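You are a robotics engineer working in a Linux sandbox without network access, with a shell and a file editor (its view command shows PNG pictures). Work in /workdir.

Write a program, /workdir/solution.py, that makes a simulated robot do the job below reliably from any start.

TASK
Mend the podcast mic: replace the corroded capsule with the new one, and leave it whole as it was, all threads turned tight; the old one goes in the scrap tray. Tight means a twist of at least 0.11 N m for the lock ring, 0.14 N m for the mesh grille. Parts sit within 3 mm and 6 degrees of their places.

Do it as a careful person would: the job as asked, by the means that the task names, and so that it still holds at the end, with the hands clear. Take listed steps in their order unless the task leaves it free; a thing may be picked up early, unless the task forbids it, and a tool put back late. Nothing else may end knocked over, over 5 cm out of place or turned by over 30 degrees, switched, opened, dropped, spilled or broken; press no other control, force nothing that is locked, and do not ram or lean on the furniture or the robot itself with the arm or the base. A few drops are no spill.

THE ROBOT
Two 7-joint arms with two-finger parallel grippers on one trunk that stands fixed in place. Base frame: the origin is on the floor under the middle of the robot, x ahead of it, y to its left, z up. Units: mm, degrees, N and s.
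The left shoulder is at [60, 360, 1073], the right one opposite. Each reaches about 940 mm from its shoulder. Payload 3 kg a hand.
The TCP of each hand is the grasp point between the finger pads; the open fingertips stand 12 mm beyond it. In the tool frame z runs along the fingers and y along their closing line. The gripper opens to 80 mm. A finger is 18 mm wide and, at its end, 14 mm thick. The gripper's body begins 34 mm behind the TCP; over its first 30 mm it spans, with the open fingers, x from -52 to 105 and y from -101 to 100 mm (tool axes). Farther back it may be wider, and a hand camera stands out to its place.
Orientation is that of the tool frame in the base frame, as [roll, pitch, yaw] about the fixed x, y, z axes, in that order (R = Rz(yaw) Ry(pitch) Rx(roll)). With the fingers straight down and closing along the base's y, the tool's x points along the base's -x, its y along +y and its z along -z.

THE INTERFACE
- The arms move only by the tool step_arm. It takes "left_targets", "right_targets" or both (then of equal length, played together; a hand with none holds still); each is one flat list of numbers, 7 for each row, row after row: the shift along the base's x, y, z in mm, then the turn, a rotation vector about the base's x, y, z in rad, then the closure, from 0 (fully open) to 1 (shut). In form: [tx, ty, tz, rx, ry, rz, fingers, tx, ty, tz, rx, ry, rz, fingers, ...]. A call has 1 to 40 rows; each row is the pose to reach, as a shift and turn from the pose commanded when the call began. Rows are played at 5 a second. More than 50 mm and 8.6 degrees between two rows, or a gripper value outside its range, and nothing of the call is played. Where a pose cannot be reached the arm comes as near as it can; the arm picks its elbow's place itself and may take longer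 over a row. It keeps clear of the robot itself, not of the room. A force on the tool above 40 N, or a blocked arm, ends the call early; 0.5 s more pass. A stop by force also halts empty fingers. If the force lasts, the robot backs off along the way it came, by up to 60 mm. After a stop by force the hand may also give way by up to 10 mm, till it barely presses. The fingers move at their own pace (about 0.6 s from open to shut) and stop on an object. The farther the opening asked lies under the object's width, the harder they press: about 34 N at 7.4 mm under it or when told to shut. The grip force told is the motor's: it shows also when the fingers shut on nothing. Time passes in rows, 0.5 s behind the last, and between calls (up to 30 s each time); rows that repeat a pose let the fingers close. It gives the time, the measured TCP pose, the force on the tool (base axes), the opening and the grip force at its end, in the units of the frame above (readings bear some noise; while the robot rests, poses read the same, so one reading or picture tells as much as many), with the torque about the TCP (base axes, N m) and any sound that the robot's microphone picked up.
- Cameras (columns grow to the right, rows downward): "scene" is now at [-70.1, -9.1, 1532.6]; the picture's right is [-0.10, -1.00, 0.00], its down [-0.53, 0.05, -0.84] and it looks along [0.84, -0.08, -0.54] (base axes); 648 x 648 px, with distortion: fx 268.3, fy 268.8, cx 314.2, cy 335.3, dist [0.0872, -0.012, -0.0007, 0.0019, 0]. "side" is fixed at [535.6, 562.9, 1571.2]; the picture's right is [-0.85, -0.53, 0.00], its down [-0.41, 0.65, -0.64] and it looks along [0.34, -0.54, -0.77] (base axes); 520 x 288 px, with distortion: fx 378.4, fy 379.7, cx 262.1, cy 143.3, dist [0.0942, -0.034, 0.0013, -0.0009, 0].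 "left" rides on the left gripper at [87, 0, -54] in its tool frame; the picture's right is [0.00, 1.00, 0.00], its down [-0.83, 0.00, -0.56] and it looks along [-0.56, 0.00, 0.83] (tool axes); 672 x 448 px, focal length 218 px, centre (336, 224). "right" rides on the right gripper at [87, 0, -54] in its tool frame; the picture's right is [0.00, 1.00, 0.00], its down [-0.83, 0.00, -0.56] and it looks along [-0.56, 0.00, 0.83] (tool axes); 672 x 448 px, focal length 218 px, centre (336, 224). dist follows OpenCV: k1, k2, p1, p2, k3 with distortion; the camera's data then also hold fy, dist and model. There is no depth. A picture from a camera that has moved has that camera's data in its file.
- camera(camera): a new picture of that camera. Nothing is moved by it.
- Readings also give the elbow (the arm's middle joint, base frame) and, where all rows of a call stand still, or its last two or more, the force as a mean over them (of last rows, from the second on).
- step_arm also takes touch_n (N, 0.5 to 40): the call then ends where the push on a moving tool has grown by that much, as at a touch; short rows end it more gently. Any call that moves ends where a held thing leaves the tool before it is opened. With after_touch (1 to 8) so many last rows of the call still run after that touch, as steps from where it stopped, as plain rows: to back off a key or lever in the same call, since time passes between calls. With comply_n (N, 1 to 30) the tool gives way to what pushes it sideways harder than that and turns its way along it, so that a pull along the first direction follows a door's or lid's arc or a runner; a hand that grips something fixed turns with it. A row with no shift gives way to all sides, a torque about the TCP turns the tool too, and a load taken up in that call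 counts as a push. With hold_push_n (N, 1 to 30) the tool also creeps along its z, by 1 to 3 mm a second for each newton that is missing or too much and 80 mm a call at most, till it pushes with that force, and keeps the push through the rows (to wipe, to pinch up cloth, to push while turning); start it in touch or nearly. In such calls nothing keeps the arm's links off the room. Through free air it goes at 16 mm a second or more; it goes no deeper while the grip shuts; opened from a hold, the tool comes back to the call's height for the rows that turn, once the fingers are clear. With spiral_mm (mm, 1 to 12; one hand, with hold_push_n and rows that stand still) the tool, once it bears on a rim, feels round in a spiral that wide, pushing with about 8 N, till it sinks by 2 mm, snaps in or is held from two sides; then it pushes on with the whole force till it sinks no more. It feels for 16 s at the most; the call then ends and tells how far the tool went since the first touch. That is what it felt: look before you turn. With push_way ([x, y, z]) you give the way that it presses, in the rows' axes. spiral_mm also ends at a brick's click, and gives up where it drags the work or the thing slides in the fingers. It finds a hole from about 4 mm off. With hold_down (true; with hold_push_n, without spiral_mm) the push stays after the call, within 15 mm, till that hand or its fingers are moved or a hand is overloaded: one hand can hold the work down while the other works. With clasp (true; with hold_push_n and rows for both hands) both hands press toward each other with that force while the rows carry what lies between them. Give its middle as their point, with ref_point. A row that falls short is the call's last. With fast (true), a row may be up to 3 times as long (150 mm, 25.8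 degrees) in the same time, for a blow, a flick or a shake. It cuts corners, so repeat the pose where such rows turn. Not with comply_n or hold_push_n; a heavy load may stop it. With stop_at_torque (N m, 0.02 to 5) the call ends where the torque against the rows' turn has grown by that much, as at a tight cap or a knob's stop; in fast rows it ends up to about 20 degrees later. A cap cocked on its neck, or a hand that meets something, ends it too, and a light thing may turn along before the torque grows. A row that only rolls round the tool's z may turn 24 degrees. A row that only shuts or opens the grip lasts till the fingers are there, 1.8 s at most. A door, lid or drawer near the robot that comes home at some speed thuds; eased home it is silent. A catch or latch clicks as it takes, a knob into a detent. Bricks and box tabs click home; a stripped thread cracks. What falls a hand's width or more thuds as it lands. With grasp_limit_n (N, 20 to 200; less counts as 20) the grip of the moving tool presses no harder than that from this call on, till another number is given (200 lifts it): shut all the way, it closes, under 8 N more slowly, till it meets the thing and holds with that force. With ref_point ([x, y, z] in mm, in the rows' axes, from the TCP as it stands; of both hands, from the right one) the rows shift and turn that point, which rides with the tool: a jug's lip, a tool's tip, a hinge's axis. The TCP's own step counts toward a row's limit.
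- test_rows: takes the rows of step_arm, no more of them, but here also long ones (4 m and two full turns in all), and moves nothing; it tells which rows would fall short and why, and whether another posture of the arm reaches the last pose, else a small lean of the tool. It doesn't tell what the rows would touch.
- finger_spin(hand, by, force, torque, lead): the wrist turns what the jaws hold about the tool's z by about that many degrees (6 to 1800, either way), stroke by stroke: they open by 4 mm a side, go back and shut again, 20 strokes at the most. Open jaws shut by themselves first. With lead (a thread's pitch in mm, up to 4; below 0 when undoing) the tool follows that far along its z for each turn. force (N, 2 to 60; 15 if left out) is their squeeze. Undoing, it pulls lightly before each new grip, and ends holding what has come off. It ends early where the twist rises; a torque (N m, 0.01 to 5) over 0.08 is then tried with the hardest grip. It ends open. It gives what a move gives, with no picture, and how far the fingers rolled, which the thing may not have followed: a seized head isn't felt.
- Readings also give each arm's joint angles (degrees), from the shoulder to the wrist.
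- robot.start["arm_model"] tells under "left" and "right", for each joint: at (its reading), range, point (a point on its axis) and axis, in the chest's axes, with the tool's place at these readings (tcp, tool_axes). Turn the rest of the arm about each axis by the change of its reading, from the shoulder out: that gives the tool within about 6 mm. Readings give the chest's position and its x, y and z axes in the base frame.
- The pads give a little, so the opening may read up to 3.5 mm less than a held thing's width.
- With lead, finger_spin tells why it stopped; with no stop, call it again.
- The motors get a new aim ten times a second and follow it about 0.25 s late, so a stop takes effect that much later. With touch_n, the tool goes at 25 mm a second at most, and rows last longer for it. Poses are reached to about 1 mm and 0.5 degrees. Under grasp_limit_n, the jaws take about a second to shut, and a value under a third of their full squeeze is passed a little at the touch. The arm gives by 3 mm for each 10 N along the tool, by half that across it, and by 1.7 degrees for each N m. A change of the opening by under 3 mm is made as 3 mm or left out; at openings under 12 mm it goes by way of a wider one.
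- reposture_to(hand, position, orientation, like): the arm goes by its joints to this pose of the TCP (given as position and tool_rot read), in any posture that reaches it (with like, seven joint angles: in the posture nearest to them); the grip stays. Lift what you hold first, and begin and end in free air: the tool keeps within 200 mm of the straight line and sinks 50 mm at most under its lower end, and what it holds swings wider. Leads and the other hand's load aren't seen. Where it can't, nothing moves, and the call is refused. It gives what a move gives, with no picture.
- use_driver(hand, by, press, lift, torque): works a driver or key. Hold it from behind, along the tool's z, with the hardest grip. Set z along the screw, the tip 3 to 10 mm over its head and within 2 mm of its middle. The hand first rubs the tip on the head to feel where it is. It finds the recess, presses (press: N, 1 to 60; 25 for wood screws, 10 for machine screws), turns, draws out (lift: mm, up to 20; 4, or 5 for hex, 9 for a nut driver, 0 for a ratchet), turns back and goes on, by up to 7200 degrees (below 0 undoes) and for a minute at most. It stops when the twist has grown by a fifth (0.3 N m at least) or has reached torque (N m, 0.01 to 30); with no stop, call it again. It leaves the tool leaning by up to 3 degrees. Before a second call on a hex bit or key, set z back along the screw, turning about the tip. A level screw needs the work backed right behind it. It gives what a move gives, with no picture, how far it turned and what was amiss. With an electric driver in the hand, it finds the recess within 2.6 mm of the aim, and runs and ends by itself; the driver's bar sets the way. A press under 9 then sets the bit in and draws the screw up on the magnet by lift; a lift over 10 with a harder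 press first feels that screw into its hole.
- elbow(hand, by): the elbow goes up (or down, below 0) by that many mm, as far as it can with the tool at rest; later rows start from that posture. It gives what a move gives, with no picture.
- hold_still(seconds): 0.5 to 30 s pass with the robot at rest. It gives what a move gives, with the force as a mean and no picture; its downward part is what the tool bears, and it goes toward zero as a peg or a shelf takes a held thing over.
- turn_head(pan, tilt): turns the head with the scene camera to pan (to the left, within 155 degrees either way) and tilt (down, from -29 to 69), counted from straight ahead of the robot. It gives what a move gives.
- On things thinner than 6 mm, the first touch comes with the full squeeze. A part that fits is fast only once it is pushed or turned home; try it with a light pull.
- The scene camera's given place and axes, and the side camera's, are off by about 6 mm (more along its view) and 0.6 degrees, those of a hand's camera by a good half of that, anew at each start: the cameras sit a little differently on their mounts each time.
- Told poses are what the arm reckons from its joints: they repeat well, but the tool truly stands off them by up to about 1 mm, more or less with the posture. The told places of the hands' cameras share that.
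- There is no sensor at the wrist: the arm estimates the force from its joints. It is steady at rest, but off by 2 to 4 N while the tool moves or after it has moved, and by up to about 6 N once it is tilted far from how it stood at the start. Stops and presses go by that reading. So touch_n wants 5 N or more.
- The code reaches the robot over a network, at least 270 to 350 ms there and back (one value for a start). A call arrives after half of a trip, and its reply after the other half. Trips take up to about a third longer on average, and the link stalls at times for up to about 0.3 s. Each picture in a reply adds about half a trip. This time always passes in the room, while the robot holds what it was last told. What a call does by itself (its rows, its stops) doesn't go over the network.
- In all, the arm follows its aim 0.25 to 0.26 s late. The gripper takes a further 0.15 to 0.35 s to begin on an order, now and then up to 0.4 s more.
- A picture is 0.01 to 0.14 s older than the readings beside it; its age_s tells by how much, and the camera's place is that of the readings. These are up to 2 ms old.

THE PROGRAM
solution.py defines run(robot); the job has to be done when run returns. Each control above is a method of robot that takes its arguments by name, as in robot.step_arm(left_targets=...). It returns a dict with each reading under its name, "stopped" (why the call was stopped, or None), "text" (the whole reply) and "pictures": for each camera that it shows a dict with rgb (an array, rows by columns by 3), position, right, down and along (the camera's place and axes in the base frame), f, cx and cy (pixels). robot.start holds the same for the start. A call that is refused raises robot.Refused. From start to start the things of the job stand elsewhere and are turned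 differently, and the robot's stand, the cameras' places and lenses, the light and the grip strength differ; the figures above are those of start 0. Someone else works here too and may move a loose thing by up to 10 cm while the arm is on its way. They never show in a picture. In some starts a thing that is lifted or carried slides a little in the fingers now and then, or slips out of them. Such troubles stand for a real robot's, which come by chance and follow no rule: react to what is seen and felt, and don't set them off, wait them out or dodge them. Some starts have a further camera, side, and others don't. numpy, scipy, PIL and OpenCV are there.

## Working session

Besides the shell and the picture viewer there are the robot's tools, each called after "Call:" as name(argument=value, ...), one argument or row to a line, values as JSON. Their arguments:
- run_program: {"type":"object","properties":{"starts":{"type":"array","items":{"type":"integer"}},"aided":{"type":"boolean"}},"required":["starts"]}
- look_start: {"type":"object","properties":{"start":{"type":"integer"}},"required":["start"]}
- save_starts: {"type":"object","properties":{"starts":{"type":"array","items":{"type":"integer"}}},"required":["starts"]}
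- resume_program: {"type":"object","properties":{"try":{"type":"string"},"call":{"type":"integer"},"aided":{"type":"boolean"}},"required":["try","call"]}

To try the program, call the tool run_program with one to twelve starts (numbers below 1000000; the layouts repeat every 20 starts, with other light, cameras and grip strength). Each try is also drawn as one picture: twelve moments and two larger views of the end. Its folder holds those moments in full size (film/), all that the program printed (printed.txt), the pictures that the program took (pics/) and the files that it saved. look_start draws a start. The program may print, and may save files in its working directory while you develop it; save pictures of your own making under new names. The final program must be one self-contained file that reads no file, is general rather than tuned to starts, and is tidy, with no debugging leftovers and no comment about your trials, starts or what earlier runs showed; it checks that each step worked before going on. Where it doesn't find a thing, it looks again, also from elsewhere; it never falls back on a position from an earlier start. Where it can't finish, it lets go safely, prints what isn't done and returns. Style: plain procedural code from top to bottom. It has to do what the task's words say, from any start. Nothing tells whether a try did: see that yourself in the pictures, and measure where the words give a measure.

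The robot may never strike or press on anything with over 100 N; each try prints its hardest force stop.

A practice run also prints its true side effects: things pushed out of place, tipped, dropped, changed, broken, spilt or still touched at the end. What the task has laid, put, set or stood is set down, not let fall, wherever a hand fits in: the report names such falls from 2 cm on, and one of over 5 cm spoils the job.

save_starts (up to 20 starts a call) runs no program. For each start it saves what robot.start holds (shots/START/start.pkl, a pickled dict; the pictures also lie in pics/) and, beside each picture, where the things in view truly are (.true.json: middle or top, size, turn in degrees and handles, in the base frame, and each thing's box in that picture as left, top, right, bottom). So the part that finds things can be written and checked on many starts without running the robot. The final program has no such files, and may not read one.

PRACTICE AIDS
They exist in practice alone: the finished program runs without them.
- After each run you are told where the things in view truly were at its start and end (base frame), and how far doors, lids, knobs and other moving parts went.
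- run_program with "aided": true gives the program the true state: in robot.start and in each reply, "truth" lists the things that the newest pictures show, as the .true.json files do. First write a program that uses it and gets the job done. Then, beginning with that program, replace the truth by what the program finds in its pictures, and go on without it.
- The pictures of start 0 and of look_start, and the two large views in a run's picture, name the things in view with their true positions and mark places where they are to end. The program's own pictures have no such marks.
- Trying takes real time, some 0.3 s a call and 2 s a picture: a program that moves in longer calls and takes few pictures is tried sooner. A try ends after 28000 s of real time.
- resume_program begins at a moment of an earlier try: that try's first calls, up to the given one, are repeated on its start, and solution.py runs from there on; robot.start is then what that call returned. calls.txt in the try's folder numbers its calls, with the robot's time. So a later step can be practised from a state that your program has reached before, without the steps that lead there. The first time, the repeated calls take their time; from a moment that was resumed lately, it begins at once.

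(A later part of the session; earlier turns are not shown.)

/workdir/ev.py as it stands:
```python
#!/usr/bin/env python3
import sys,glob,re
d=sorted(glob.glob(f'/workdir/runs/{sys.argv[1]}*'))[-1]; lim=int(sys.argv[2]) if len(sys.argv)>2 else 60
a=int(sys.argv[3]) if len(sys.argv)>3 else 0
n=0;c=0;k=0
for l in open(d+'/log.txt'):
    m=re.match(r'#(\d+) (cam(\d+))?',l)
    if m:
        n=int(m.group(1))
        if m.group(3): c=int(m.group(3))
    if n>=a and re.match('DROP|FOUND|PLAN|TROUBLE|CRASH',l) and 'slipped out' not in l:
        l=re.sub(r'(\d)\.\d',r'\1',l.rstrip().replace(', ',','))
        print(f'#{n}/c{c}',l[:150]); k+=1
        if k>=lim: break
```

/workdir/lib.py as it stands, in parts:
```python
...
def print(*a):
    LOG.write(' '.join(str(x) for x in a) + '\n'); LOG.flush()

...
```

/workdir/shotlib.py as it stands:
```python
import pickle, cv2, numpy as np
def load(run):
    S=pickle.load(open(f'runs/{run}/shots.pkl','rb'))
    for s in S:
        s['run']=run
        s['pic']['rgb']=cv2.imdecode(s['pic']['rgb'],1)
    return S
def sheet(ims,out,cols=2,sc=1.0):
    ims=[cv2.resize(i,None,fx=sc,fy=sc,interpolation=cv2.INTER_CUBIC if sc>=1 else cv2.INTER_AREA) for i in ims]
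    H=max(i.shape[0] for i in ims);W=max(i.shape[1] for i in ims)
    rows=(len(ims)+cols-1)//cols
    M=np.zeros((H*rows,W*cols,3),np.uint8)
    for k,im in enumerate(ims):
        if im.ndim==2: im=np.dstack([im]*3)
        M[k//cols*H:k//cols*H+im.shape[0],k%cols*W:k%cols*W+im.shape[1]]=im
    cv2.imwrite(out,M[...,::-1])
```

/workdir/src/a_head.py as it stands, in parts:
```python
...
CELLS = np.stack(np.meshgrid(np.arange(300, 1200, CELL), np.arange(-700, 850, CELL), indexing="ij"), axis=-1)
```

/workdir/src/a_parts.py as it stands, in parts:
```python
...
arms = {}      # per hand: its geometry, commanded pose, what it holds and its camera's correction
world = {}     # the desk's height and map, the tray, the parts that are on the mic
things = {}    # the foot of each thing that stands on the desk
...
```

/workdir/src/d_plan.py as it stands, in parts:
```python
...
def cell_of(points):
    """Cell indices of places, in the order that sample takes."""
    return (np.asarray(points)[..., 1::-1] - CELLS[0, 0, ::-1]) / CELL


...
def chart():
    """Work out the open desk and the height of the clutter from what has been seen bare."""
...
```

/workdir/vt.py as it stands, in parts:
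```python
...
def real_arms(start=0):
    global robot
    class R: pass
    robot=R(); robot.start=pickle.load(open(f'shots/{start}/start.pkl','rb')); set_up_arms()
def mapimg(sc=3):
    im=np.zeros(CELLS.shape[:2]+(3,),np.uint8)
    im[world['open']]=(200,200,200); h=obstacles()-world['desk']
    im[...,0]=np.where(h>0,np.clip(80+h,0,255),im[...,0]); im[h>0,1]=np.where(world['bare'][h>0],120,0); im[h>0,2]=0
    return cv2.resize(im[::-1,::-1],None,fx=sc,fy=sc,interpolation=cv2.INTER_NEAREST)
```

```bash
cd /workdir; ./ev.py 041_start15 50
```

```text
#47/c14 FOUND new [707,394,757] 0 6 [46,51,52,55] true [708,394,757] 0
#68/c17 DROP grille 7 11
#88/c25 FOUND grille [738,98,764] 89 87 [27,35,46,48] true [737,96,764] 90
#91/c25 PLAN left [739,120,765,-93,27] 46 [715,95,793,-112,-60]
#126/c33 FOUND grille [715,93,773] 2 73 [49,55,56,60] true [737,96,764] 90
#142/c36 DROP liner 1 10
#161/c44 FOUND liner [662,213,758] 90 6 [51,58,63,63] true [811,206,816] 0
#163/c44 PLAN left [662,213,758,-83,0] 28 [675,235,759,3,0]
#195/c52 FOUND liner [675,233,758] 89 93 [52,58,60,73] true [811,206,816] 0
#233/c52 PLAN left [675,236,758,-86,0] 36 [675,235,759,-11,0]
#265/c60 FOUND liner [677,233,758] 91 170 [53,61,62,64] true [811,206,816] 0
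#304/c60 PLAN left [674,234,758,-9,0] 36 [675,235,759,-11,0]
#335/c68 FOUND liner [678,233,758] 92 169 [52,60,61,64] true [811,206,816] 0
#374/c68 PLAN left [675,234,758,-10,0] 36 [675,235,759,78,-3]
#405/c76 FOUND liner [675,237,758] 90 -100 [53,59,59,67] true [811,206,816] 0
#444/c76 PLAN left [675,237,758,-10,0] 28 [675,235,759,-11,0]
#475/c84 FOUND liner [675,235,758] 90 -100 [51,57,59,69] true [811,206,816] 0
#514/c84 PLAN left [675,235,758,-10,0] 28 [675,235,759,-11,0]
#545/c92 FOUND liner [675,235,758] 90 -100 [51,58,60,69] true [811,206,816] 0
#584/c92 PLAN left [675,235,758,-10,0] 28 [675,235,759,-11,0]
#615/c100 FOUND liner [675,235,758] 90 -99 [50,52,59,66] true [811,206,816] 0
#654/c100 PLAN left [675,235,758,-9,0] 28 [675,235,759,-11,0]
#685/c108 FOUND liner [675,235,758] 90 -99 [53,57,63,68] true [811,206,816] 0
#724/c108 PLAN left [675,235,758,-9,0] 28 [675,235,759,-11,0]
#755/c116 FOUND liner [675,234,758] 91 -99 [51,55,64,66] true [811,206,816] 0
#793/c116 PLAN left [675,231,758,-99,0] 36 [675,235,759,33,3]
#825/c124 FOUND liner [671,232,757] 91 33 [44,50,62,63] true [811,206,816] 0
#831/c124 PLAN left [671,232,757,-56,0] 28 [675,235,759,3,0]
#862/c132 FOUND liner [674,233,758] 91 94 [50,58,65,68] true [811,206,816] 0
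#900/c132 PLAN left [674,236,758,-85,0] 36 [675,235,759,-11,0]
#932/c140 FOUND liner [677,229,758] 90 163 [54,57,63,66] true [811,206,816] 0
#940/c140 PLAN left [674,230,758,-16,27] 36 [665,225,759,77,-57]
#972/c148 FOUND liner [666,223,752] 1 171 [67,68,72,72] true [811,206,816] 0
#990/c151 DROP ring 6 11
#1010/c159 FOUND ring [824,301,747] 0 128 [53,61,70,74] true [811,206,795] 0
#1045/c168 DROP old 7 13
#1066/c176 FOUND old [792,92,753] 98 -174 [39,41,46,63] true None None
#1068/c176 PLAN left [784,91,755,-174,0] 21 [715,-15,757,-134,9]
#1099/c184 FOUND old [717,-12,753] 97 -134 [59,61,63,64] true [717,-13,753] 97
#1107/c184 PLAN right [711,-18,755,46,27] 21 [665,-35,766,163,-60]
#1144/c192 FOUND old [666,-33,756] 0 -61 [57,60,62,63] true [665,-34,757] 0
#1198/c205 DROP ring 4 10
#1218/c213 FOUND ring [818,305,747] 177 108 [48,50,71,72] true [824,301,747] 0
#1222/c213 PLAN left [818,305,755,-57,27] 35 [735,345,759,88,-57]
#1255/c221 FOUND ring [733,338,758] 91 -90 [37,43,47,49] true [733,338,759] 90
#1257/c221 PLAN left [733,337,757,89,27] 35 [735,335,754,87,-54]
#1290/c229 FOUND ring [735,337,747] 0 121 [52,54,71,72] true [735,336,747] 0
#1368/c245 TROUBLE the mesh grille does not go onto the mic
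#1369/c245 DROP grille 6 11
#1389/c253 FOUND grille [758,285,773] 2 -115 [50,53,53,56] true [758,285,770] 180
```

```bash
cd /workdir; ./LL 041_start15 'test' 195 233 | cut -d' ' -f2- | sed 's/row [0-9,]* (/(/' | sort | uniq -c; ./LL 041_start15 'test' 265 304 | cut -d' ' -f2- | sed 's/row [0-9,]* (/(/' | sort | uniq -c;  ./LL 041_start3 'test' 522 527; grep -m3 "elbow\|'by': 300" runs/041_start15/log.txt | cut -c1-250; grep -h 'STOP\|stopped' runs/041_start15/log.txt | grep -v 'changed by\|thread\|twist\|left the tool' | cut -c1-300 | head -5; grep -c . runs/041_start15/log.txt; grep -o ' e[0-9]* j [-0-9]*' runs/041_start15/log.txt | awk '{print substr($1,2), $3}' | sort -n | sed -n '1p;10p;100p;$p'
```

```text
      6 test every row is in reach
     20 test left hand would fall short: (row 19: joint 7 at its
      8 test left hand would fall short: (row 20: joint 7 at its end
      4 test left hand would fall short: (row 21: joint 7 at its end (1
      6 test every row is in reach
      2 test left hand would fall short: (row 22: joint 7 at its end (1 is at the shoulder);
      2 test left hand would fall short: (row 22: joint 7 at its end (1 is at the shoulder); sho
      4 test left hand would fall short: (row 22: joint 7 at its end (1 is at the shoulder); short b
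      2 test left hand would fall short: (row 22: joint 7 at its end (1 is at the shoulder); short by 1.
      2 test left hand would fall short: (row 22: joint 7 at its end (1 is at the shoulder); short by 1.0 mm
      2 test left hand would fall short: (row 22: joint 7 at its end (1 is at the shoulder); short by 2.
      2 test left hand would fall short: (row 22: joint 7 at its end (1 is at the shoulder); short by 2.0 mm
     10 test left hand would fall short: (row 23: joint 5,6 at its end (1 is at
      2 test left hand would fall short: (row 23: joint 7 at its end (1 is at th
      4 test left hand would fall short: (row 24: joint 5,6 at its end (1 is at the
      1 test left hand would fall short: (row 6: joint 7 at its end (1 is at the
#523 test left hand would fall short: row 8,9,10,11,12,13,14,15,16 (row 8: joint 7 at its end (1 is at the shoul
#524 test left hand would fall short: row 8,9,10,11,12,13,14,15,16 (row 8: joint 7 at its end (1 is at the shoul
#525 test left hand would fall short: row 8,9,10,11,12,13,14,15,16 (row 8: joint 7 at its end (1 is at the shoul
#526 test every row is in reach
#527 test every row is in reach
#107 353.3 turn_up<recover l [715.3, 94.8, 943.4] [179.5, 0.0, 68.0] F [-0.8, -0.8, -0.3] Mz -0.0 gap 60.6 e1281 j 17 87 -83 {'hand': 'left', 'by': 300} ['left hand out of reach, approached as far as the arm can: row 1']
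#177 527.9 turn_up<recover l [674.6, 234.9, 908.6] [179.9, -0.1, -176.6] F [0.9, -0.9, 0.1] Mz -0.0 gap 41.3 e1324 j -6 109 12 {'hand': 'left', 'by': 300} ['left hand out of reach, approached as far as the arm can: row 1']
#247 619.4 turn_up<recover l [675.0, 235.2, 908.8] [180.0, -0.1, 168.8] F [0.1, -2.1, -0.9] Mz 0.0 gap 49.8 e1324 j -14 109 -5 {'hand': 'left', 'by': 300} ['left hand out of reach, approached as far as the arm can: row 1']
#1156 2117.3 grip<grasp<scrap l [666.6, -33.3, 768.9] [179.9, -34.9, -18.0] F [2.1, -2.6, 2.5] Mz 0.4 gap 21.4 e1174 j 37 93 -92 {'grasp_limit_n': 30.0} ['STOP 1 (left hand): the force on the tool passed its limit at 49 N (the readings are from after the stop); M']
2529
1037 45
1106 33
1170 30
1399 4
```

```bash
cd /workdir; cat > t12.py <<'E'
from vt import *
def R(tilt,az): return Rotation.from_euler('yz',[tilt,az],degrees=True).as_matrix()
def restore(run,cam,S=None):
    S=S or load(run); s=S[cam]; real_arms(int(run.split('start')[1])%20)
    world.clear(); things.clear()
    world.update(desk=s['desk'],stack=s['stack'],lost=s['lost'],tray=s['tray'],bare=np.unpackbits(s['bare'])[:CELLS[...,0].size].reshape(CELLS.shape[:2])>0)
    things.update(s['things']); chart(); arms[s['hand']].update(calibrated=True,lens=s['lens']); return S
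def mark(im,p,sc=3,col=(0,255,0)):
    c=cell_of(np.array(p,float)); H,W=CELLS.shape[:2]
    cv2.circle(im,(int((W-1-c[0]+.5)*sc),int((H-1-c[1]+.5)*sc)),6,col,-1); return im
if __name__=='__main__':
    ims=[]
    for run,cam,p in (('041_start3',135,(751,170)),('041_start10',184,(757,141)),('041_start15',76,(675,235))):
        restore(run,cam); print(things); ims.append(mark(mapimg(),p)[120:440,150:750])
    sheet(ims,'pics/maps.png',2)
E
python3 t12.py
```

```text
{'mic': array([677.76975918,  38.67876881, 740.        ]), 'grille': array([633.64728647, -96.38515176, 740.        ]), 'liner': array([655.21273081, 205.08006707, 740.        ]), 'ring': array([736.09349881,  82.94968605, 740.        ])}
{'mic': array([777.55513511, 222.00769963, 739.6       ])}
{'mic': array([812.0162556 , 206.50337066, 739.5       ]), 'new': array([707.21011957, 394.89692911, 739.5       ]), 'grille': array([715.36383231,  92.80409699, 739.5       ])}
```

View /workdir/pics/maps.png

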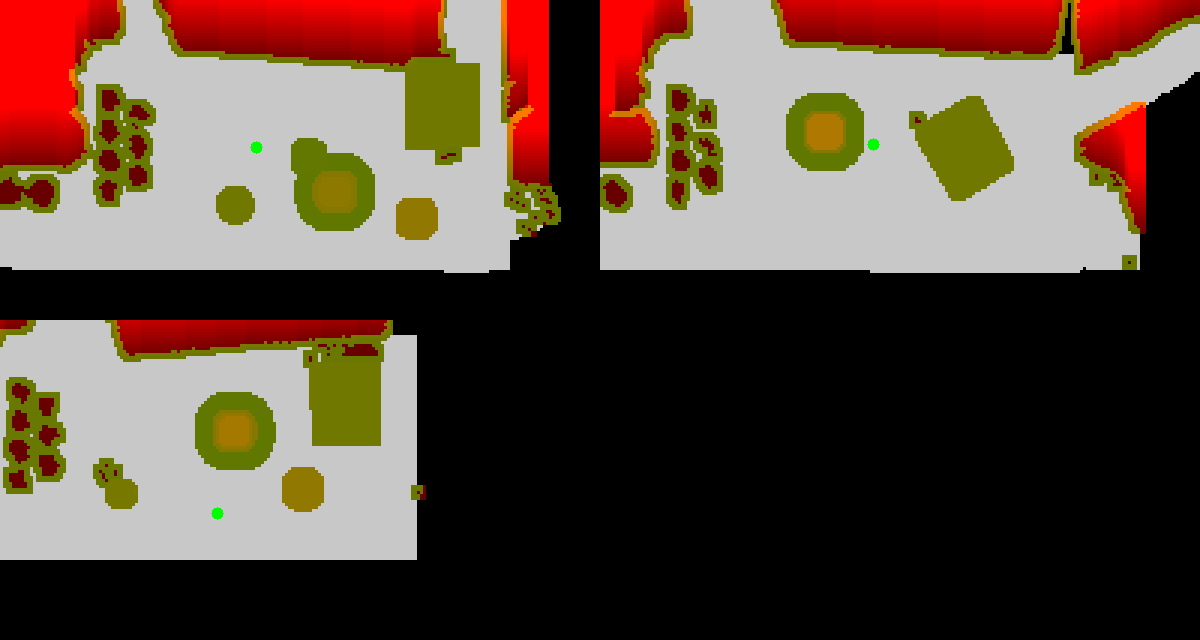

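```bash
cd /workdir; wc -l src/*.py; cat src/a_head.py src/a_parts.py src/b_move.py
```

```text
   24 src/a_head.py
   45 src/a_parts.py
  172 src/b_move.py
  306 src/c_see.py
  259 src/d_plan.py
  521 src/e_job.py
   31 src/x1.py
   26 src/x_collect.py
   12 src/x_exp.py
   30 src/x_turns.py
   20 src/y_drop.py
   58 src/z_dev.py
 1504 total
"""Replace the corroded capsule of a podcast mic.

The mic is taken apart from the top (grille, pop liner, lock ring, capsule) and
put together again in the reverse order. Lengths are in mm, angles in degrees.
"""
from itertools import islice, product

import cv2
import numpy as np
from scipy import ndimage
from scipy.optimize import least_squares
from scipy.spatial.transform import Rotation

HANDS = ("left", "right")
DOWN = Rotation.from_euler("y", 180, degrees=True)
UP = np.array([0.0, 0.0, 1.0])
UPRIGHT = np.eye(3)
ATTITUDES = [Rotation.from_euler("yz", [tilt, turn], degrees=True).as_matrix() for tilt in range(0, 181, 15)
             for turn in np.arange(0, 359, 15 / max(np.sin(np.radians(tilt)), 0.01))]
RESTING = [axes for axes in ATTITUDES if round(axes[2, 2], 3) in (1, 0, -1)]
FLIP = np.diag([1.0, -1.0, -1.0])
CELL = 5.0
CELLS = np.stack(np.meshgrid(np.arange(300, 1200, CELL), np.arange(-700, 850, CELL), indexing="ij"), axis=-1)

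GRIP = 30.0
CLEARANCE = 20.0
TILTS = (0, 8, -8, 15, -15, 22, -22, 27, -27, -35, -42, -50)
TIGHT = {"ring": 0.16, "grille": 0.2}
THREAD_TURN, THREAD_PITCH = 1080.0, 1.0
TRAY_SIZE, TRAY_HEIGHT, TRAY_FLOOR = np.array([100.0, 120.0]), 28.0, 4.0

# Each thing is round, and heights count from its foot.
#   shape: cylinders (radius, from, to)
#   rims:  circles (radius, height, +1 on a top face or -1 on a bottom face, whether all of it shows as an edge)
#   skin:  a colour and the band that has it (radius, from, to)
#   seat:  the height of its foot on the mic; grip: the TCP's height on it; gap: the opening that holds it
#   faint: the least contrast of its edges; sure: the likeness from which it counts as seen
CAPSULE = dict(shape=[(11, 12, 34), (13.5, 10, 12), (9, 0, 10)],
               rims=[(9, 0, -1, False), (13.5, 10, -1, False), (10.5, 34, 1, False)],
               radius=13.5, height=34, seat=46, grip=28, hold=8, gap=21.9, faint=0.04, sure=0.3)
PARTS = {
    "mic": dict(label="mic", shape=[(55, 2.5, 9.5), (24, 10, 98)], rims=[(55, 2.5, -1, False), (55, 9.5, 1, False)],
                skin=("black", 42, 10, 10), radius=55, height=12, faint=0.06, sure=0.3),
    "grille": dict(label="mesh grille", shape=[(23.5, 0, 58)], rims=[(24, 0, -1, False), (23, 58, 1, True)],
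                   skin=("silver", 23, 10, 50), radius=24, height=60, seat=38, grip=58.5, hold=22, gap=46.2,
                   faint=0.02, sure=0.25),
    "liner": dict(label="pop liner", shape=[(18.5, 0, 27)], rims=[(18.5, 0, -1, False), (12.2, 0, -1, True), (18, 27.5, 1, False)],
                  skin=("blue", 18.5, 8, 26), radius=18.5, height=28, seat=62, grip=19, hold=3, gap=36.8,
                  faint=0.04, sure=0.3),
    "ring": dict(label="lock ring", shape=[(18.4, 0, 14)],
                 rims=[(18.4, 0, -1, True), (15, 0, -1, True), (18.4, 14, 1, True), (11.6, 14, 1, True)],
                 skin=("silver", 15, 14, 14), radius=18.5, height=14, seat=48, grip=14.5, hold=1, gap=35.4,
                 faint=0.025, sure=0.3),
    "old": dict(CAPSULE, label="corroded capsule", skin=("brown", 11, 12, 30)),
    "new": dict(CAPSULE, label="new capsule", skin=("gold", 11, 12, 30)),
}
MIC_BODY = [(55, 0, 12), (25, 12, 48), (15, 48, 56)]
BROKEN = ["old", "ring", "liner", "grille"]
MENDED = ["new", "ring", "liner", "grille"]

robot = None
reading = {}   # the newest reply of a move
arms = {}      # per hand: its geometry, commanded pose, what it holds and its camera's correction
world = {}     # the desk's height and map, the tray, the parts that are on the mic
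things = {}    # the foot of each thing that stands on the desk


class Trouble(Exception):
    """A step did not work."""

# ---------------------------------------------------------------- moving

def tool(yaw, pitch=0.0):
    """Fingers down with the camera looking along yaw, then tipped that way by pitch."""
    return Rotation.from_euler("yz", [-pitch, yaw], degrees=True) * DOWN


def measured(hand):
    return (np.array(reading[hand + "_position"], float),
            Rotation.from_euler("xyz", reading[hand + "_tool_rot"], degrees=True))


def take_measured_pose(hand):
    arm = arms[hand]
    arm["pos"], arm["rot"] = measured(hand)
    axes = arm["rot"].as_matrix()
    yaw = np.degrees(np.arctan2(-axes[0, 1], axes[1, 1]))
    arm["yaw"] += (yaw - arm["yaw"] + 180) % 360 - 180
    arm["pitch"] = np.degrees(np.arcsin(-axes[2, 0]))


def set_up_arms():
    reading.update(robot.start)
    chest = np.array(reading["chest position"], float)
    for hand in HANDS:
        model = robot.start["arm_model"][hand]
        point, axis = np.array(model["point"]), np.array(model["axis"])
        to_tcp = np.array(model["tcp"]) - point[5]
        drop = abs(to_tcp @ axis[6])
        arms[hand] = dict(
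            shoulder=chest + point[0], drop=drop, offset=np.sqrt(to_tcp @ to_tcp - drop ** 2),
            span=np.linalg.norm(point[3] - point[1]) + np.linalg.norm(point[5] - point[3]),
            sense=np.sign(axis[6][2]), roll=np.sort(np.sign(axis[6][2]) * np.array(model["range"][6])),
            yaw=0.0, opening=80.0, held=None, lens=np.zeros(6), calibrated=False)
        take_measured_pose(hand)


def slack(hand, pos, rot):
    """How much farther the arm could stretch with its tool at this pose."""
    arm = arms[hand]
    along = rot.apply(UP)
    out = pos - arm["drop"] * along - arm["shoulder"]
    axial = out @ along
    return arm["span"] - np.hypot(axial, np.linalg.norm(out - axial * along) - arm["offset"])


def bearing(hand, xy):
    """The direction from the shoulder to a place."""
    dx, dy = np.asarray(xy)[:2] - arms[hand]["shoulder"][:2]
    return np.degrees(np.arctan2(dy, dx))


def heading(angle):
    return np.array([np.cos(np.radians(angle)), np.sin(np.radians(angle)), 0.0])


def within_reach(hand, pos, rot, spare=8.0):
    """The position, drawn toward the shoulder as far as is needed to reach it."""
    pos = np.array(pos, float)
    for _ in range(20):
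        short = spare - slack(hand, pos, rot)
        if short < 0.05:
            break
        pos -= short * heading(bearing(hand, pos))
    return pos


def play(hand, rows, **options):
    """Play rows of (shift, turn, opening); returns whether they ran to their end."""
    flat = [float(v) for shift, turn, opening in rows for v in (*shift, *turn, 1 - opening / 80)]
    reading.update(robot.step_arm(**{hand + "_targets": flat}, **options))
    arm = arms[hand]
    if arm["held"] and ("left the tool" in str(reading["stopped"]) or reading[hand + "_finger_gap"] < arm["width"] - 7):
        name, arm["held"] = arm["held"], None
        take_measured_pose(hand)
        if name not in world["stack"]:
            lose(name, hand, arm["pos"])
        raise Trouble(f"the {PARTS[name]['label']} slipped out of the fingers")
    return not reading["stopped"] and "out of reach" not in reading["text"]


def lose(name, hand, near):
    """Note that a part has to be looked for."""
    things.pop(name, None)
    if name in world["stack"]:
        world["stack"].remove(name)
    world["lost"][name] = hand, np.array([*near[:2], world["desk"]])


def pose_of(hand):
    return np.array([*arms[hand]["pos"], arms[hand]["yaw"], arms[hand]["pitch"]])


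def follow(hand, poses, step=40.0, **options):
    """Go through poses of (x, y, z, yaw, pitch) in straight lines; returns whether nothing stopped the tool."""
    arm = arms[hand]
    path = [pose_of(hand)]
    for pose in poses:
        way = pose - path[-1]
        count = int(max(np.linalg.norm(way[:3]) / step, np.hypot(*way[3:]) / 7.5)) + 1
        path += list(np.linspace(path[-1], pose, count + 1)[1:])
    for first in range(1, len(path), 20):
        rows = []
        for pose in path[first:first + 20]:
            rot = tool(*pose[3:])
            pos = within_reach(hand, pose[:3], rot, 5.0)
            rows.append((pos - arm["pos"], (rot * arm["rot"].inv()).as_rotvec(), arm["opening"]))
        if not play(hand, rows, **options):
            take_measured_pose(hand)
            return False
        arm.update(pos=pos, rot=rot, yaw=pose[3], pitch=pose[4])
    return True


def playable(hand, poses):
    """Whether the arm's joints allow it to go through these poses."""
    arm = arms[hand]
    stops = [pose_of(hand), *poses]
    path = np.concatenate([np.linspace(start, end, 9)[1:] for start, end in zip(stops, stops[1:])])
    rows = [(*pose[:3] - arm["pos"], *(tool(*pose[3:]) * arm["rot"].inv()).as_rotvec(), 0) for pose in path]
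    return "fall short" not in robot.test_rows(**{hand + "_targets": np.ravel(rows).tolist()})["text"]


def move(hand, pos, yaw=None, pitch=None, **options):
    arm = arms[hand]
    goal = [*pos, arm["yaw"] if yaw is None else yaw, arm["pitch"] if pitch is None else pitch]
    return follow(hand, [np.array(goal)], **options)


def rise(hand, by, **options):
    return move(hand, arms[hand]["pos"] + by * UP, **options)


def settle(hand, pos, yaw=None, pitch=None):
    """Make a short move, then take out what the arm falls short by."""
    move(hand, pos, yaw, pitch)
    miss = (pos - measured(hand)[0]) * [1, 1, 0]
    if 0.7 < np.linalg.norm(miss) < 3:
        move(hand, arms[hand]["pos"] + 0.7 * miss)


def lower(hand, by, speed=8.0, force=6.0):
    """Go down by so much at the most; returns whether the tool touched something."""
    arm = arms[hand]
    before = {key: arm[key] for key in ("pos", "rot", "yaw", "pitch")}
    if rise(hand, -by, step=speed / 5, touch_n=force):
        return False
    if "row's line" in str(reading["stopped"]):
        arm.update(before, pos=np.array([*before["pos"][:2], arm["pos"][2]]))
    return True


def spin(hand, name, by, **options):
    """Turn the gripped part along its thread, stroke by stroke; returns the angle that the fingers made."""
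    arm = arms[hand]
    joint = reading[hand + "_joint angles"][6]
    reading.update(robot.finger_spin(hand=hand, by=by, force=GRIP, lead=np.sign(by) * THREAD_PITCH, **options))
    arm["yaw"] += arm["sense"] * (reading[hand + "_joint angles"][6] - joint)
    take_measured_pose(hand)
    arm["pitch"] = 0.0
    if "still held" in str(reading["stopped"]):
        arm.update(held=name, opening=0)
    else:
        arm.update(held=None, opening=reading[hand + "_finger_gap"])
    return abs(float(reading["fingers rolled"]))


def jaws(hand, opening, force=None):
    """Open to a width, or shut (0) with a force."""
    arms[hand].update(opening=opening, held=None)
    play(hand, [(0 * UP, 0 * UP, opening)], **({} if force is None else {"grasp_limit_n": force}))
```

```bash
cd /workdir; cat src/c_see.py
```

```text
# ---------------------------------------------------------------- seeing

def look(hand):
    """Take a picture with a hand's camera and prepare it for matching."""
    picture = robot.camera(camera=hand)["pictures"][hand]
    return prepare(hand, picture, *measured(hand), reading[hand + "_finger_gap"])


def prepare(hand, picture, pos, rot, gap):
    view = dict(hand=hand, origin=np.array(picture["position"], float), f=picture["f"],
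                axes=np.array([picture[k] for k in ("right", "down", "along")], float),
                centre=np.array([picture["cx"], picture["cy"]]) - 0.5)
    rgb = cv2.GaussianBlur(picture["rgb"].astype(np.float32), (0, 0), 0.7)
    clear = np.ones(rgb.shape[:2], np.uint8)
    clear[:2] = clear[:, :2] = clear[:, -2:] = 0
    body = pixels(view, pos + rot.apply([30.0, 0.0, -34.0]))
    clear[int(body[1]):] = 0
    for side in (-1, 1):
        corners = [(x, side * (gap / 2 + y), z) for x in (-12, 12)
                   for y, z in ((-1, 13), (16, 13), (-1, -10), (10, -34), (42, -34))]
        finger = pixels(view, pos + rot.apply(corners))
        cv2.fillConvexPoly(clear, cv2.convexHull(finger.astype(np.int32)), 0)
    view["clear"] = clear > 0
    plain = rgb[view["clear"] & (np.ptp(rgb, axis=2) < 0.3 * rgb.max(axis=2))]
    white = np.median(plain[plain[:, 1] >= np.percentile(plain[:, 1], 40)], axis=0)
    view["rgb"] = rgb = rgb / white
    view["slope"] = np.stack([cv2.Sobel(rgb, -1, 1, 0), cv2.Sobel(rgb, -1, 0, 1)], axis=2) / 8
    light = rgb.mean(axis=2)
    red, _, blue = np.moveaxis(np.log((rgb + 0.05) / (rgb[..., 1:2] + 0.05)), 2, 0)
    tint = np.hypot(red, blue)
    view["is"] = dict(black=(light < 0.55) & (tint < 0.45),
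                      silver=(light > 0.3) & (tint < 0.35),
                      blue=(blue > 0.3) & (red < -0.3),
                      gold=(blue < -0.4) & (red > 0.05) & (red < 0.45),
                      brown=(red > 0.25) & (blue < -0.05) & (light < 0.6),
                      red=(red > 0.75) & (blue > -0.15),
                      desk=(light > 0.4) & (tint < 0.25))
    return view


def pixels(view, points, lens=None):
    """Where points show in a picture; lens is the camera's shift (mm) and turn (degrees) on its mount."""
    lens = arms[view["hand"]]["lens"] if lens is None else lens
    axes = Rotation.from_rotvec(-lens[3:], degrees=True).as_matrix()
    local = ((points - view["origin"]) @ view["axes"].T - lens[:3]) @ axes.T
    return view["centre"] + view["f"] * local[..., :2] / np.maximum(local[..., 2:], 1.0)


def sample(image, at):
    """The nearest pixels; what lies outside reads as the border."""
    return image[np.clip(np.rint(at[..., 1]), 0, image.shape[0] - 1).astype(int),
                 np.clip(np.rint(at[..., 0]), 0, image.shape[1] - 1).astype(int)]


def hidden(points, eye, shape):
    """Which points have one of the shape's cylinders between them and the eye."""
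    ray = eye - points
    rise = np.where(np.abs(ray[..., 2]) < 1e-6, 1e-6, ray[..., 2])
    nearest = -np.sum(points[..., :2] * ray[..., :2], axis=-1) / (np.sum(ray[..., :2] ** 2, axis=-1) + 1e-9)
    blocked = np.zeros(points.shape[:-1], bool)
    for radius, low, high in shape:
        ends = np.array([low + 0.2 - points[..., 2], high - 0.2 - points[..., 2]]) / rise
        enter, leave = np.maximum(ends.min(axis=0), 0), np.minimum(ends.max(axis=0), 1)
        spot = points[..., :2] + np.clip(nearest, enter, leave)[..., None] * ray[..., :2]
        blocked |= (enter < leave) & (np.sum(spot ** 2, axis=-1) < (radius - 0.1) ** 2)
    return blocked


def outline(name, eye, spacing):
    """The edges of a thing as seen from each eye, in its own axes: points, tangents, which show."""
    part = PARTS[name]
    facing = np.arctan2(eye[:, 1:2], eye[:, :1])
    points, tangents, shown = [], [], []

    def add(radius, angle, height, shows, upright=False):
        angle, height, shows = np.broadcast_arrays(angle, height, shows)
        cos, sin = np.cos(angle), np.sin(angle)
        points.append(np.stack([radius * cos, radius * sin, height], axis=-1))
        tangents.append(0 * points[-1] + UP if upright else np.stack([-sin, cos, 0 * cos], axis=-1))
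        shown.append(shows)

    for radius, height, face, whole in part["rims"]:
        count = int(2 * np.pi * radius / spacing)
        angle = (np.arange(count) + 0.5) * 2 * np.pi / count - np.pi
        face_shows = (eye[:, 2:] - height) * face > 0
        add(radius, facing + angle, height, np.where(face_shows, whole | (abs(angle) > 1.4), abs(angle) < 1.2))
    radius, low, high = part["shape"][0]
    graze = np.arccos(np.minimum(radius / np.hypot(eye[:, :1], eye[:, 1:2]), 1))
    for side in (-1, 1):
        add(radius, facing + side * graze, np.arange(low + 3, high - 2.9, spacing), graze > 0, True)
    points, tangents, shown = (np.concatenate(a, axis=1) for a in (points, tangents, shown))
    return points, tangents, shown & ~hidden(points, eye[:, None], part["shape"])


def projected(view, name, feet, rot, spacing):
    """The outline of a thing at each of the feet: own points, pixels, edge normals, which show, which are in view."""
    points, tangents, shown = outline(name, (view["origin"] - feet) @ rot, spacing)
    placed = feet[:, None] + points @ rot.T
    at = pixels(view, placed)
    way = pixels(view, placed + 0.5 * tangents @ rot.T) - at
    normal = way[..., ::-1] * [1, -1] / (np.linalg.norm(way, axis=-1, keepdims=True) + 1e-9)
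    return points, at, normal, shown, shown & sample(view["clear"], at)


def coloured(view, name, feet, rot):
    """The share of a thing's near side that has its colour, at each of the feet."""
    colour, radius, low, high = PARTS[name]["skin"]
    eye = (view["origin"] - feet) @ rot
    angle = np.arctan2(eye[:, 1:2], eye[:, :1]) + np.tile([-0.8, -0.3, 0.3, 0.8], 3)
    height = np.repeat(np.linspace(low, high, 3), 4) + 0 * angle
    points = np.stack([radius * np.cos(angle), radius * np.sin(angle), height], axis=-1)
    return sample(view["is"][colour], pixels(view, feet[:, None] + points @ rot.T)).mean(axis=1)


def edginess(view, name, feet, rot):
    """For each point of the outline at each of the feet, how clear an edge shows there; which show and are in view."""
    _, at, normal, shown, usable = projected(view, name, feet, rot, PARTS[name]["shape"][0][0] / 5 + 1)
    slope = sample(view["slope"], at)
    across = np.linalg.norm(np.einsum("nmd,nmdc->nmc", normal, slope), axis=-1)
    along = np.sqrt(np.maximum(np.sum(slope ** 2, axis=(-1, -2)) - across ** 2, 0))
    return usable * np.maximum(across - 1.5 * along, 0) / (across + PARTS[name]["faint"]), shown, usable


def likeness(view, name, feet, rot=UPRIGHT):
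    """How well a picture shows the thing at each of the feet, from 0 to 1."""
    score = coloured(view, name, feet, rot)
    score[score < 0.4] = 0
    chosen = np.flatnonzero(score)
    for first in range(0, len(chosen), 3000):
        batch = chosen[first:first + 3000]
        edge, shown, usable = edginess(view, name, feet[batch], rot)
        count = np.maximum(usable.sum(axis=1), 0.75 * shown.sum(axis=1)) + 1
        score[batch] = np.sqrt(score[batch]) * edge.sum(axis=1) / count
    return score


def edges(view, name, foot, rot, span):
    """The picture's edges beside the expected outline: own points, edge pixels, normals, weights."""
    points, at, normal, _, usable = (a[0] for a in projected(view, name, foot[None], rot, 2.0))
    points, at, normal = points[usable], at[usable], normal[usable]
    steps = np.arange(-span, span + 0.01, 0.25)
    line = (at[:, None] + steps[:, None] * normal[:, None]).astype(np.float32)
    if not len(line):
        return points, at, normal, np.zeros(0)
    across, down = (cv2.remap(np.ascontiguousarray(view["slope"][:, :, i]), line, None, cv2.INTER_CUBIC)
                    for i in (0, 1))
    strength = np.linalg.norm(across * normal[:, :1, None] + down * normal[:, 1:, None], axis=-1)
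    best = np.argmax(strength * (1 - 0.5 * (steps / span) ** 2), axis=1)
    around = np.clip(best[:, None] + np.arange(-5, 6), 0, len(steps) - 1)
    peak = np.take_along_axis(strength, around, axis=1)
    share = np.maximum(peak - 0.7 * peak.max(axis=1, keepdims=True), 1e-9)
    offset = (share * steps[around]).sum(axis=1) / share.sum(axis=1)
    weight = peak.max(axis=1) / (peak.max(axis=1) + 2 * PARTS[name]["faint"])
    return points, at + offset[:, None] * normal, normal, weight


def solve(sightings, pose, leeway):
    """Fit (view, edges) pairs. pose(x) gives the thing's foot, its axes and the lens; x may stray by about leeway."""
    leeway = np.array(leeway, float)

    def misses(x):
        foot, rot, lens = pose(x)
        return np.concatenate([0.3 * x / leeway] + [
            weight * np.sum((pixels(view, foot + points @ rot.T, lens) - at) * normal, axis=1)
            for view, (points, at, normal, weight) in sightings])

    return least_squares(misses, 0 * leeway, loss="soft_l1", f_scale=0.4, x_scale=leeway).x


def refine(views, name, pose, leeway):
    x = np.zeros(len(leeway))
    for span in (4, 2.5, 2):
        x = solve([(view, edges(view, name, *pose(x)[:2], span)) for view in views], pose, leeway)
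    return x


def grid(centre, radius, spacing):
    steps = np.arange(-int(radius / spacing), int(radius / spacing) + 1) * spacing
    shifts = np.stack(np.meshgrid(steps, steps, 0.0), axis=-1).reshape(-1, 3)
    return centre + shifts[np.linalg.norm(shifts, axis=1) <= radius]


def locate(view, name, near, radius):
    """Where a thing stands upright within a radius of a place, or None."""
    feet = grid(near, radius, np.linalg.norm(near - view["origin"]) / 130)
    score = likeness(view, name, feet)
    foot = feet[np.argmax(score)]
    if score.max() > 0.5 * PARTS[name]["sure"]:
        foot = foot + [*refine([view], name, lambda x: (foot + [*x, 0], UPRIGHT, None), [3, 3]), 0]
        if likeness(view, name, foot[None])[0] > PARTS[name]["sure"]:
            return foot
    return None


def covered(view):
    """The pixels that show a known thing other than the mic's flat base."""
    mask = np.zeros(view["clear"].shape, np.uint8)
    for name, foot in things.items():
        for radius, *ends in mic_shape()[1:] if name == "mic" else PARTS[name]["shape"]:
            rims = [foot + (radius + 2) * heading(angle) + end * UP for end in ends for angle in range(0, 360, 20)]
            cv2.fillConvexPoly(mask, cv2.convexHull(pixels(view, np.array(rims)).astype(np.int32)), 1)
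    return cv2.dilate(mask, np.ones((3, 3))) > 0


def suspects(views, name, near):
    """Where on the desk, the mic's base or the tray a part may have come to rest: its middles, best first."""
    part = PARTS[name]
    ground = grid(near, 350, 2.5)
    ground = ground[sample(ndimage.binary_dilation(world["top"], iterations=6), cell_of(ground))]
    ground[:, 2] += TRAY_FLOOR * sample(tray_cells(), cell_of(ground))
    ground[np.linalg.norm(ground - things["mic"], axis=1) < PARTS["mic"]["radius"], 2] += PARTS["mic"]["height"]
    unknown = [~view["bare"] & ~covered(view) for view in views]
    middles, scores = [], []
    for axes in RESTING:
        places = ground + (part["height"] / 2 if abs(axes[2, 2]) > 0.5 else part["shape"][0][0]) * UP
        seen = [sample(mask, pixels(view, places)) for view, mask in zip(views, unknown)]
        bare = [sample(view["bare"], pixels(view, places)) for view in views]
        places = places[(np.sum(seen, axis=0) >= 2) & (np.sum(bare, axis=0) == 0)]
        middles.append(places)
        scores.append(sum(likeness(view, name, places - part["height"] / 2 * axes[:, 2], axes) for view in views))
    middles, scores = np.concatenate(middles), np.concatenate(scores)
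    while scores.max(initial=0) > 0.4:
        best = middles[np.argmax(scores)]
        yield best
        scores[np.linalg.norm(middles - best, axis=1) < 20] = 0


def foot_at(name, middle, axes):
    return middle - PARTS[name]["height"] / 2 * axes[:, 2]


def polish(views, name, middle, axes):
    """Fit a part's place and attitude to the views; returns its middle and its axes."""

    def pose(x):
        turned = axes @ Rotation.from_rotvec([*x[3:], 0], degrees=True).as_matrix()
        return foot_at(name, middle + x[:3], turned), turned, None

    x = refine(views, name, pose, [3, 3, 3, 8, 8])
    return middle + x[:3], pose(x)[1]


def rate(views, name, middle, axes):
    return np.array([likeness(view, name, foot_at(name, middle, axes)[None], axes)[0] for view in views])


def evidence(views, name, middle, axes):
    """How much of the pictures' edges a pose explains."""
    seen = [edginess(view, name, foot_at(name, middle, axes)[None], axes) for view in views]
    return sum(edge.sum() - 0.2 * usable.sum() for edge, _, usable in seen)


def locate_anyhow(views, name, near):
    """The best fit of a part in any attitude with its middle close to a place: its middle and its axes."""
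    middles = np.concatenate([grid(near + up * UP, 9, 3.0) for up in range(-9, 10, 3)])
    from_mic = middles - things["mic"]
    middles = middles[(np.hypot(*from_mic.T[:2]) > MIC_BODY[1][0] + 5) | (from_mic[:, 2] > MIC_BODY[1][2] + 4)]
    tries = []
    for axes in ATTITUDES if len(middles) else ():
        score = sum(likeness(view, name, foot_at(name, middles, axes), axes) for view in views)
        tries.append((score.max(), middles[np.argmax(score)], axes))
    tries.sort(key=lambda fit: -fit[0])
    fits = [polish(views, name, *fit[1:]) for fit in tries[:6]]
    middle, axes = max(fits, key=lambda fit: rate(views, name, *fit).sum(), default=(near, UPRIGHT))
    return max((middle, axes), polish(views, name, middle, axes @ FLIP), key=lambda fit: evidence(views, name, *fit))


def on_plane(view, at, height):
    """Where the rays of pixels meet a level plane."""
    lens = arms[view["hand"]]["lens"]
    rays = np.c_[(at - view["centre"]) / view["f"], np.ones(len(at))]
    rays = Rotation.from_rotvec(lens[3:], degrees=True).apply(rays) @ view["axes"]
    origin = view["origin"] + lens[:3] @ view["axes"]
    return (origin + rays * (height - origin[2]) / np.minimum(rays[:, 2:], -0.05))[:, :2]


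def locate_tray(view):
    """The corners of the red tray's footprint, or None unless all of it shows."""
    red = (view["is"]["red"] & view["clear"]).astype(np.uint8)
    red = cv2.morphologyEx(red, cv2.MORPH_OPEN, np.ones((2, 2)), anchor=(0, 0))
    count, labels, stats, _ = cv2.connectedComponentsWithStats(cv2.dilate(red, np.ones((5, 5))))
    for label in 1 + np.argsort(-stats[1:, cv2.CC_STAT_AREA])[:4]:
        hull = cv2.convexHull(np.argwhere((labels == label) & (red > 0))[:, ::-1].astype(np.float32))[:, 0]
        if len(hull) < 4:
            continue
        low, high = (on_plane(view, hull, world["desk"] + z).astype(np.float32) for z in (4, TRAY_HEIGHT))
        area, shared = cv2.intersectConvexConvex(low, high)
        if area > 0.8 * np.prod(TRAY_SIZE):
            box = cv2.minAreaRect(shared)
            if np.abs(np.sort(box[1]) - TRAY_SIZE).max() < 14:
                return cv2.boxPoints(box).astype(float)
    return None


def map_bare_desk(view):
    """Mark the cells that this picture shows as plain desk joined to the desk round the mic."""
    rough = cv2.GaussianBlur(view["slope"].reshape(*view["clear"].shape, 6)[..., 1::3], (0, 0), 0.8)
    plain = view["clear"] & view["is"]["desk"] & (np.linalg.norm(rough, axis=2) < 0.014)
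    labels, _ = ndimage.label(ndimage.binary_opening(plain, np.ones((5, 5))))
    cells = sample(labels, pixels(view, np.dstack([CELLS, np.full(CELLS.shape[:2], world["desk"])])))
    round_mic = cells[(cells > 0) & (np.linalg.norm(CELLS - things["mic"][:2], axis=2) < 150)]
    desk = np.bincount(round_mic).argmax() if len(round_mic) else -1
    view["bare"] = labels == desk
    world["bare"] |= cells == desk
```

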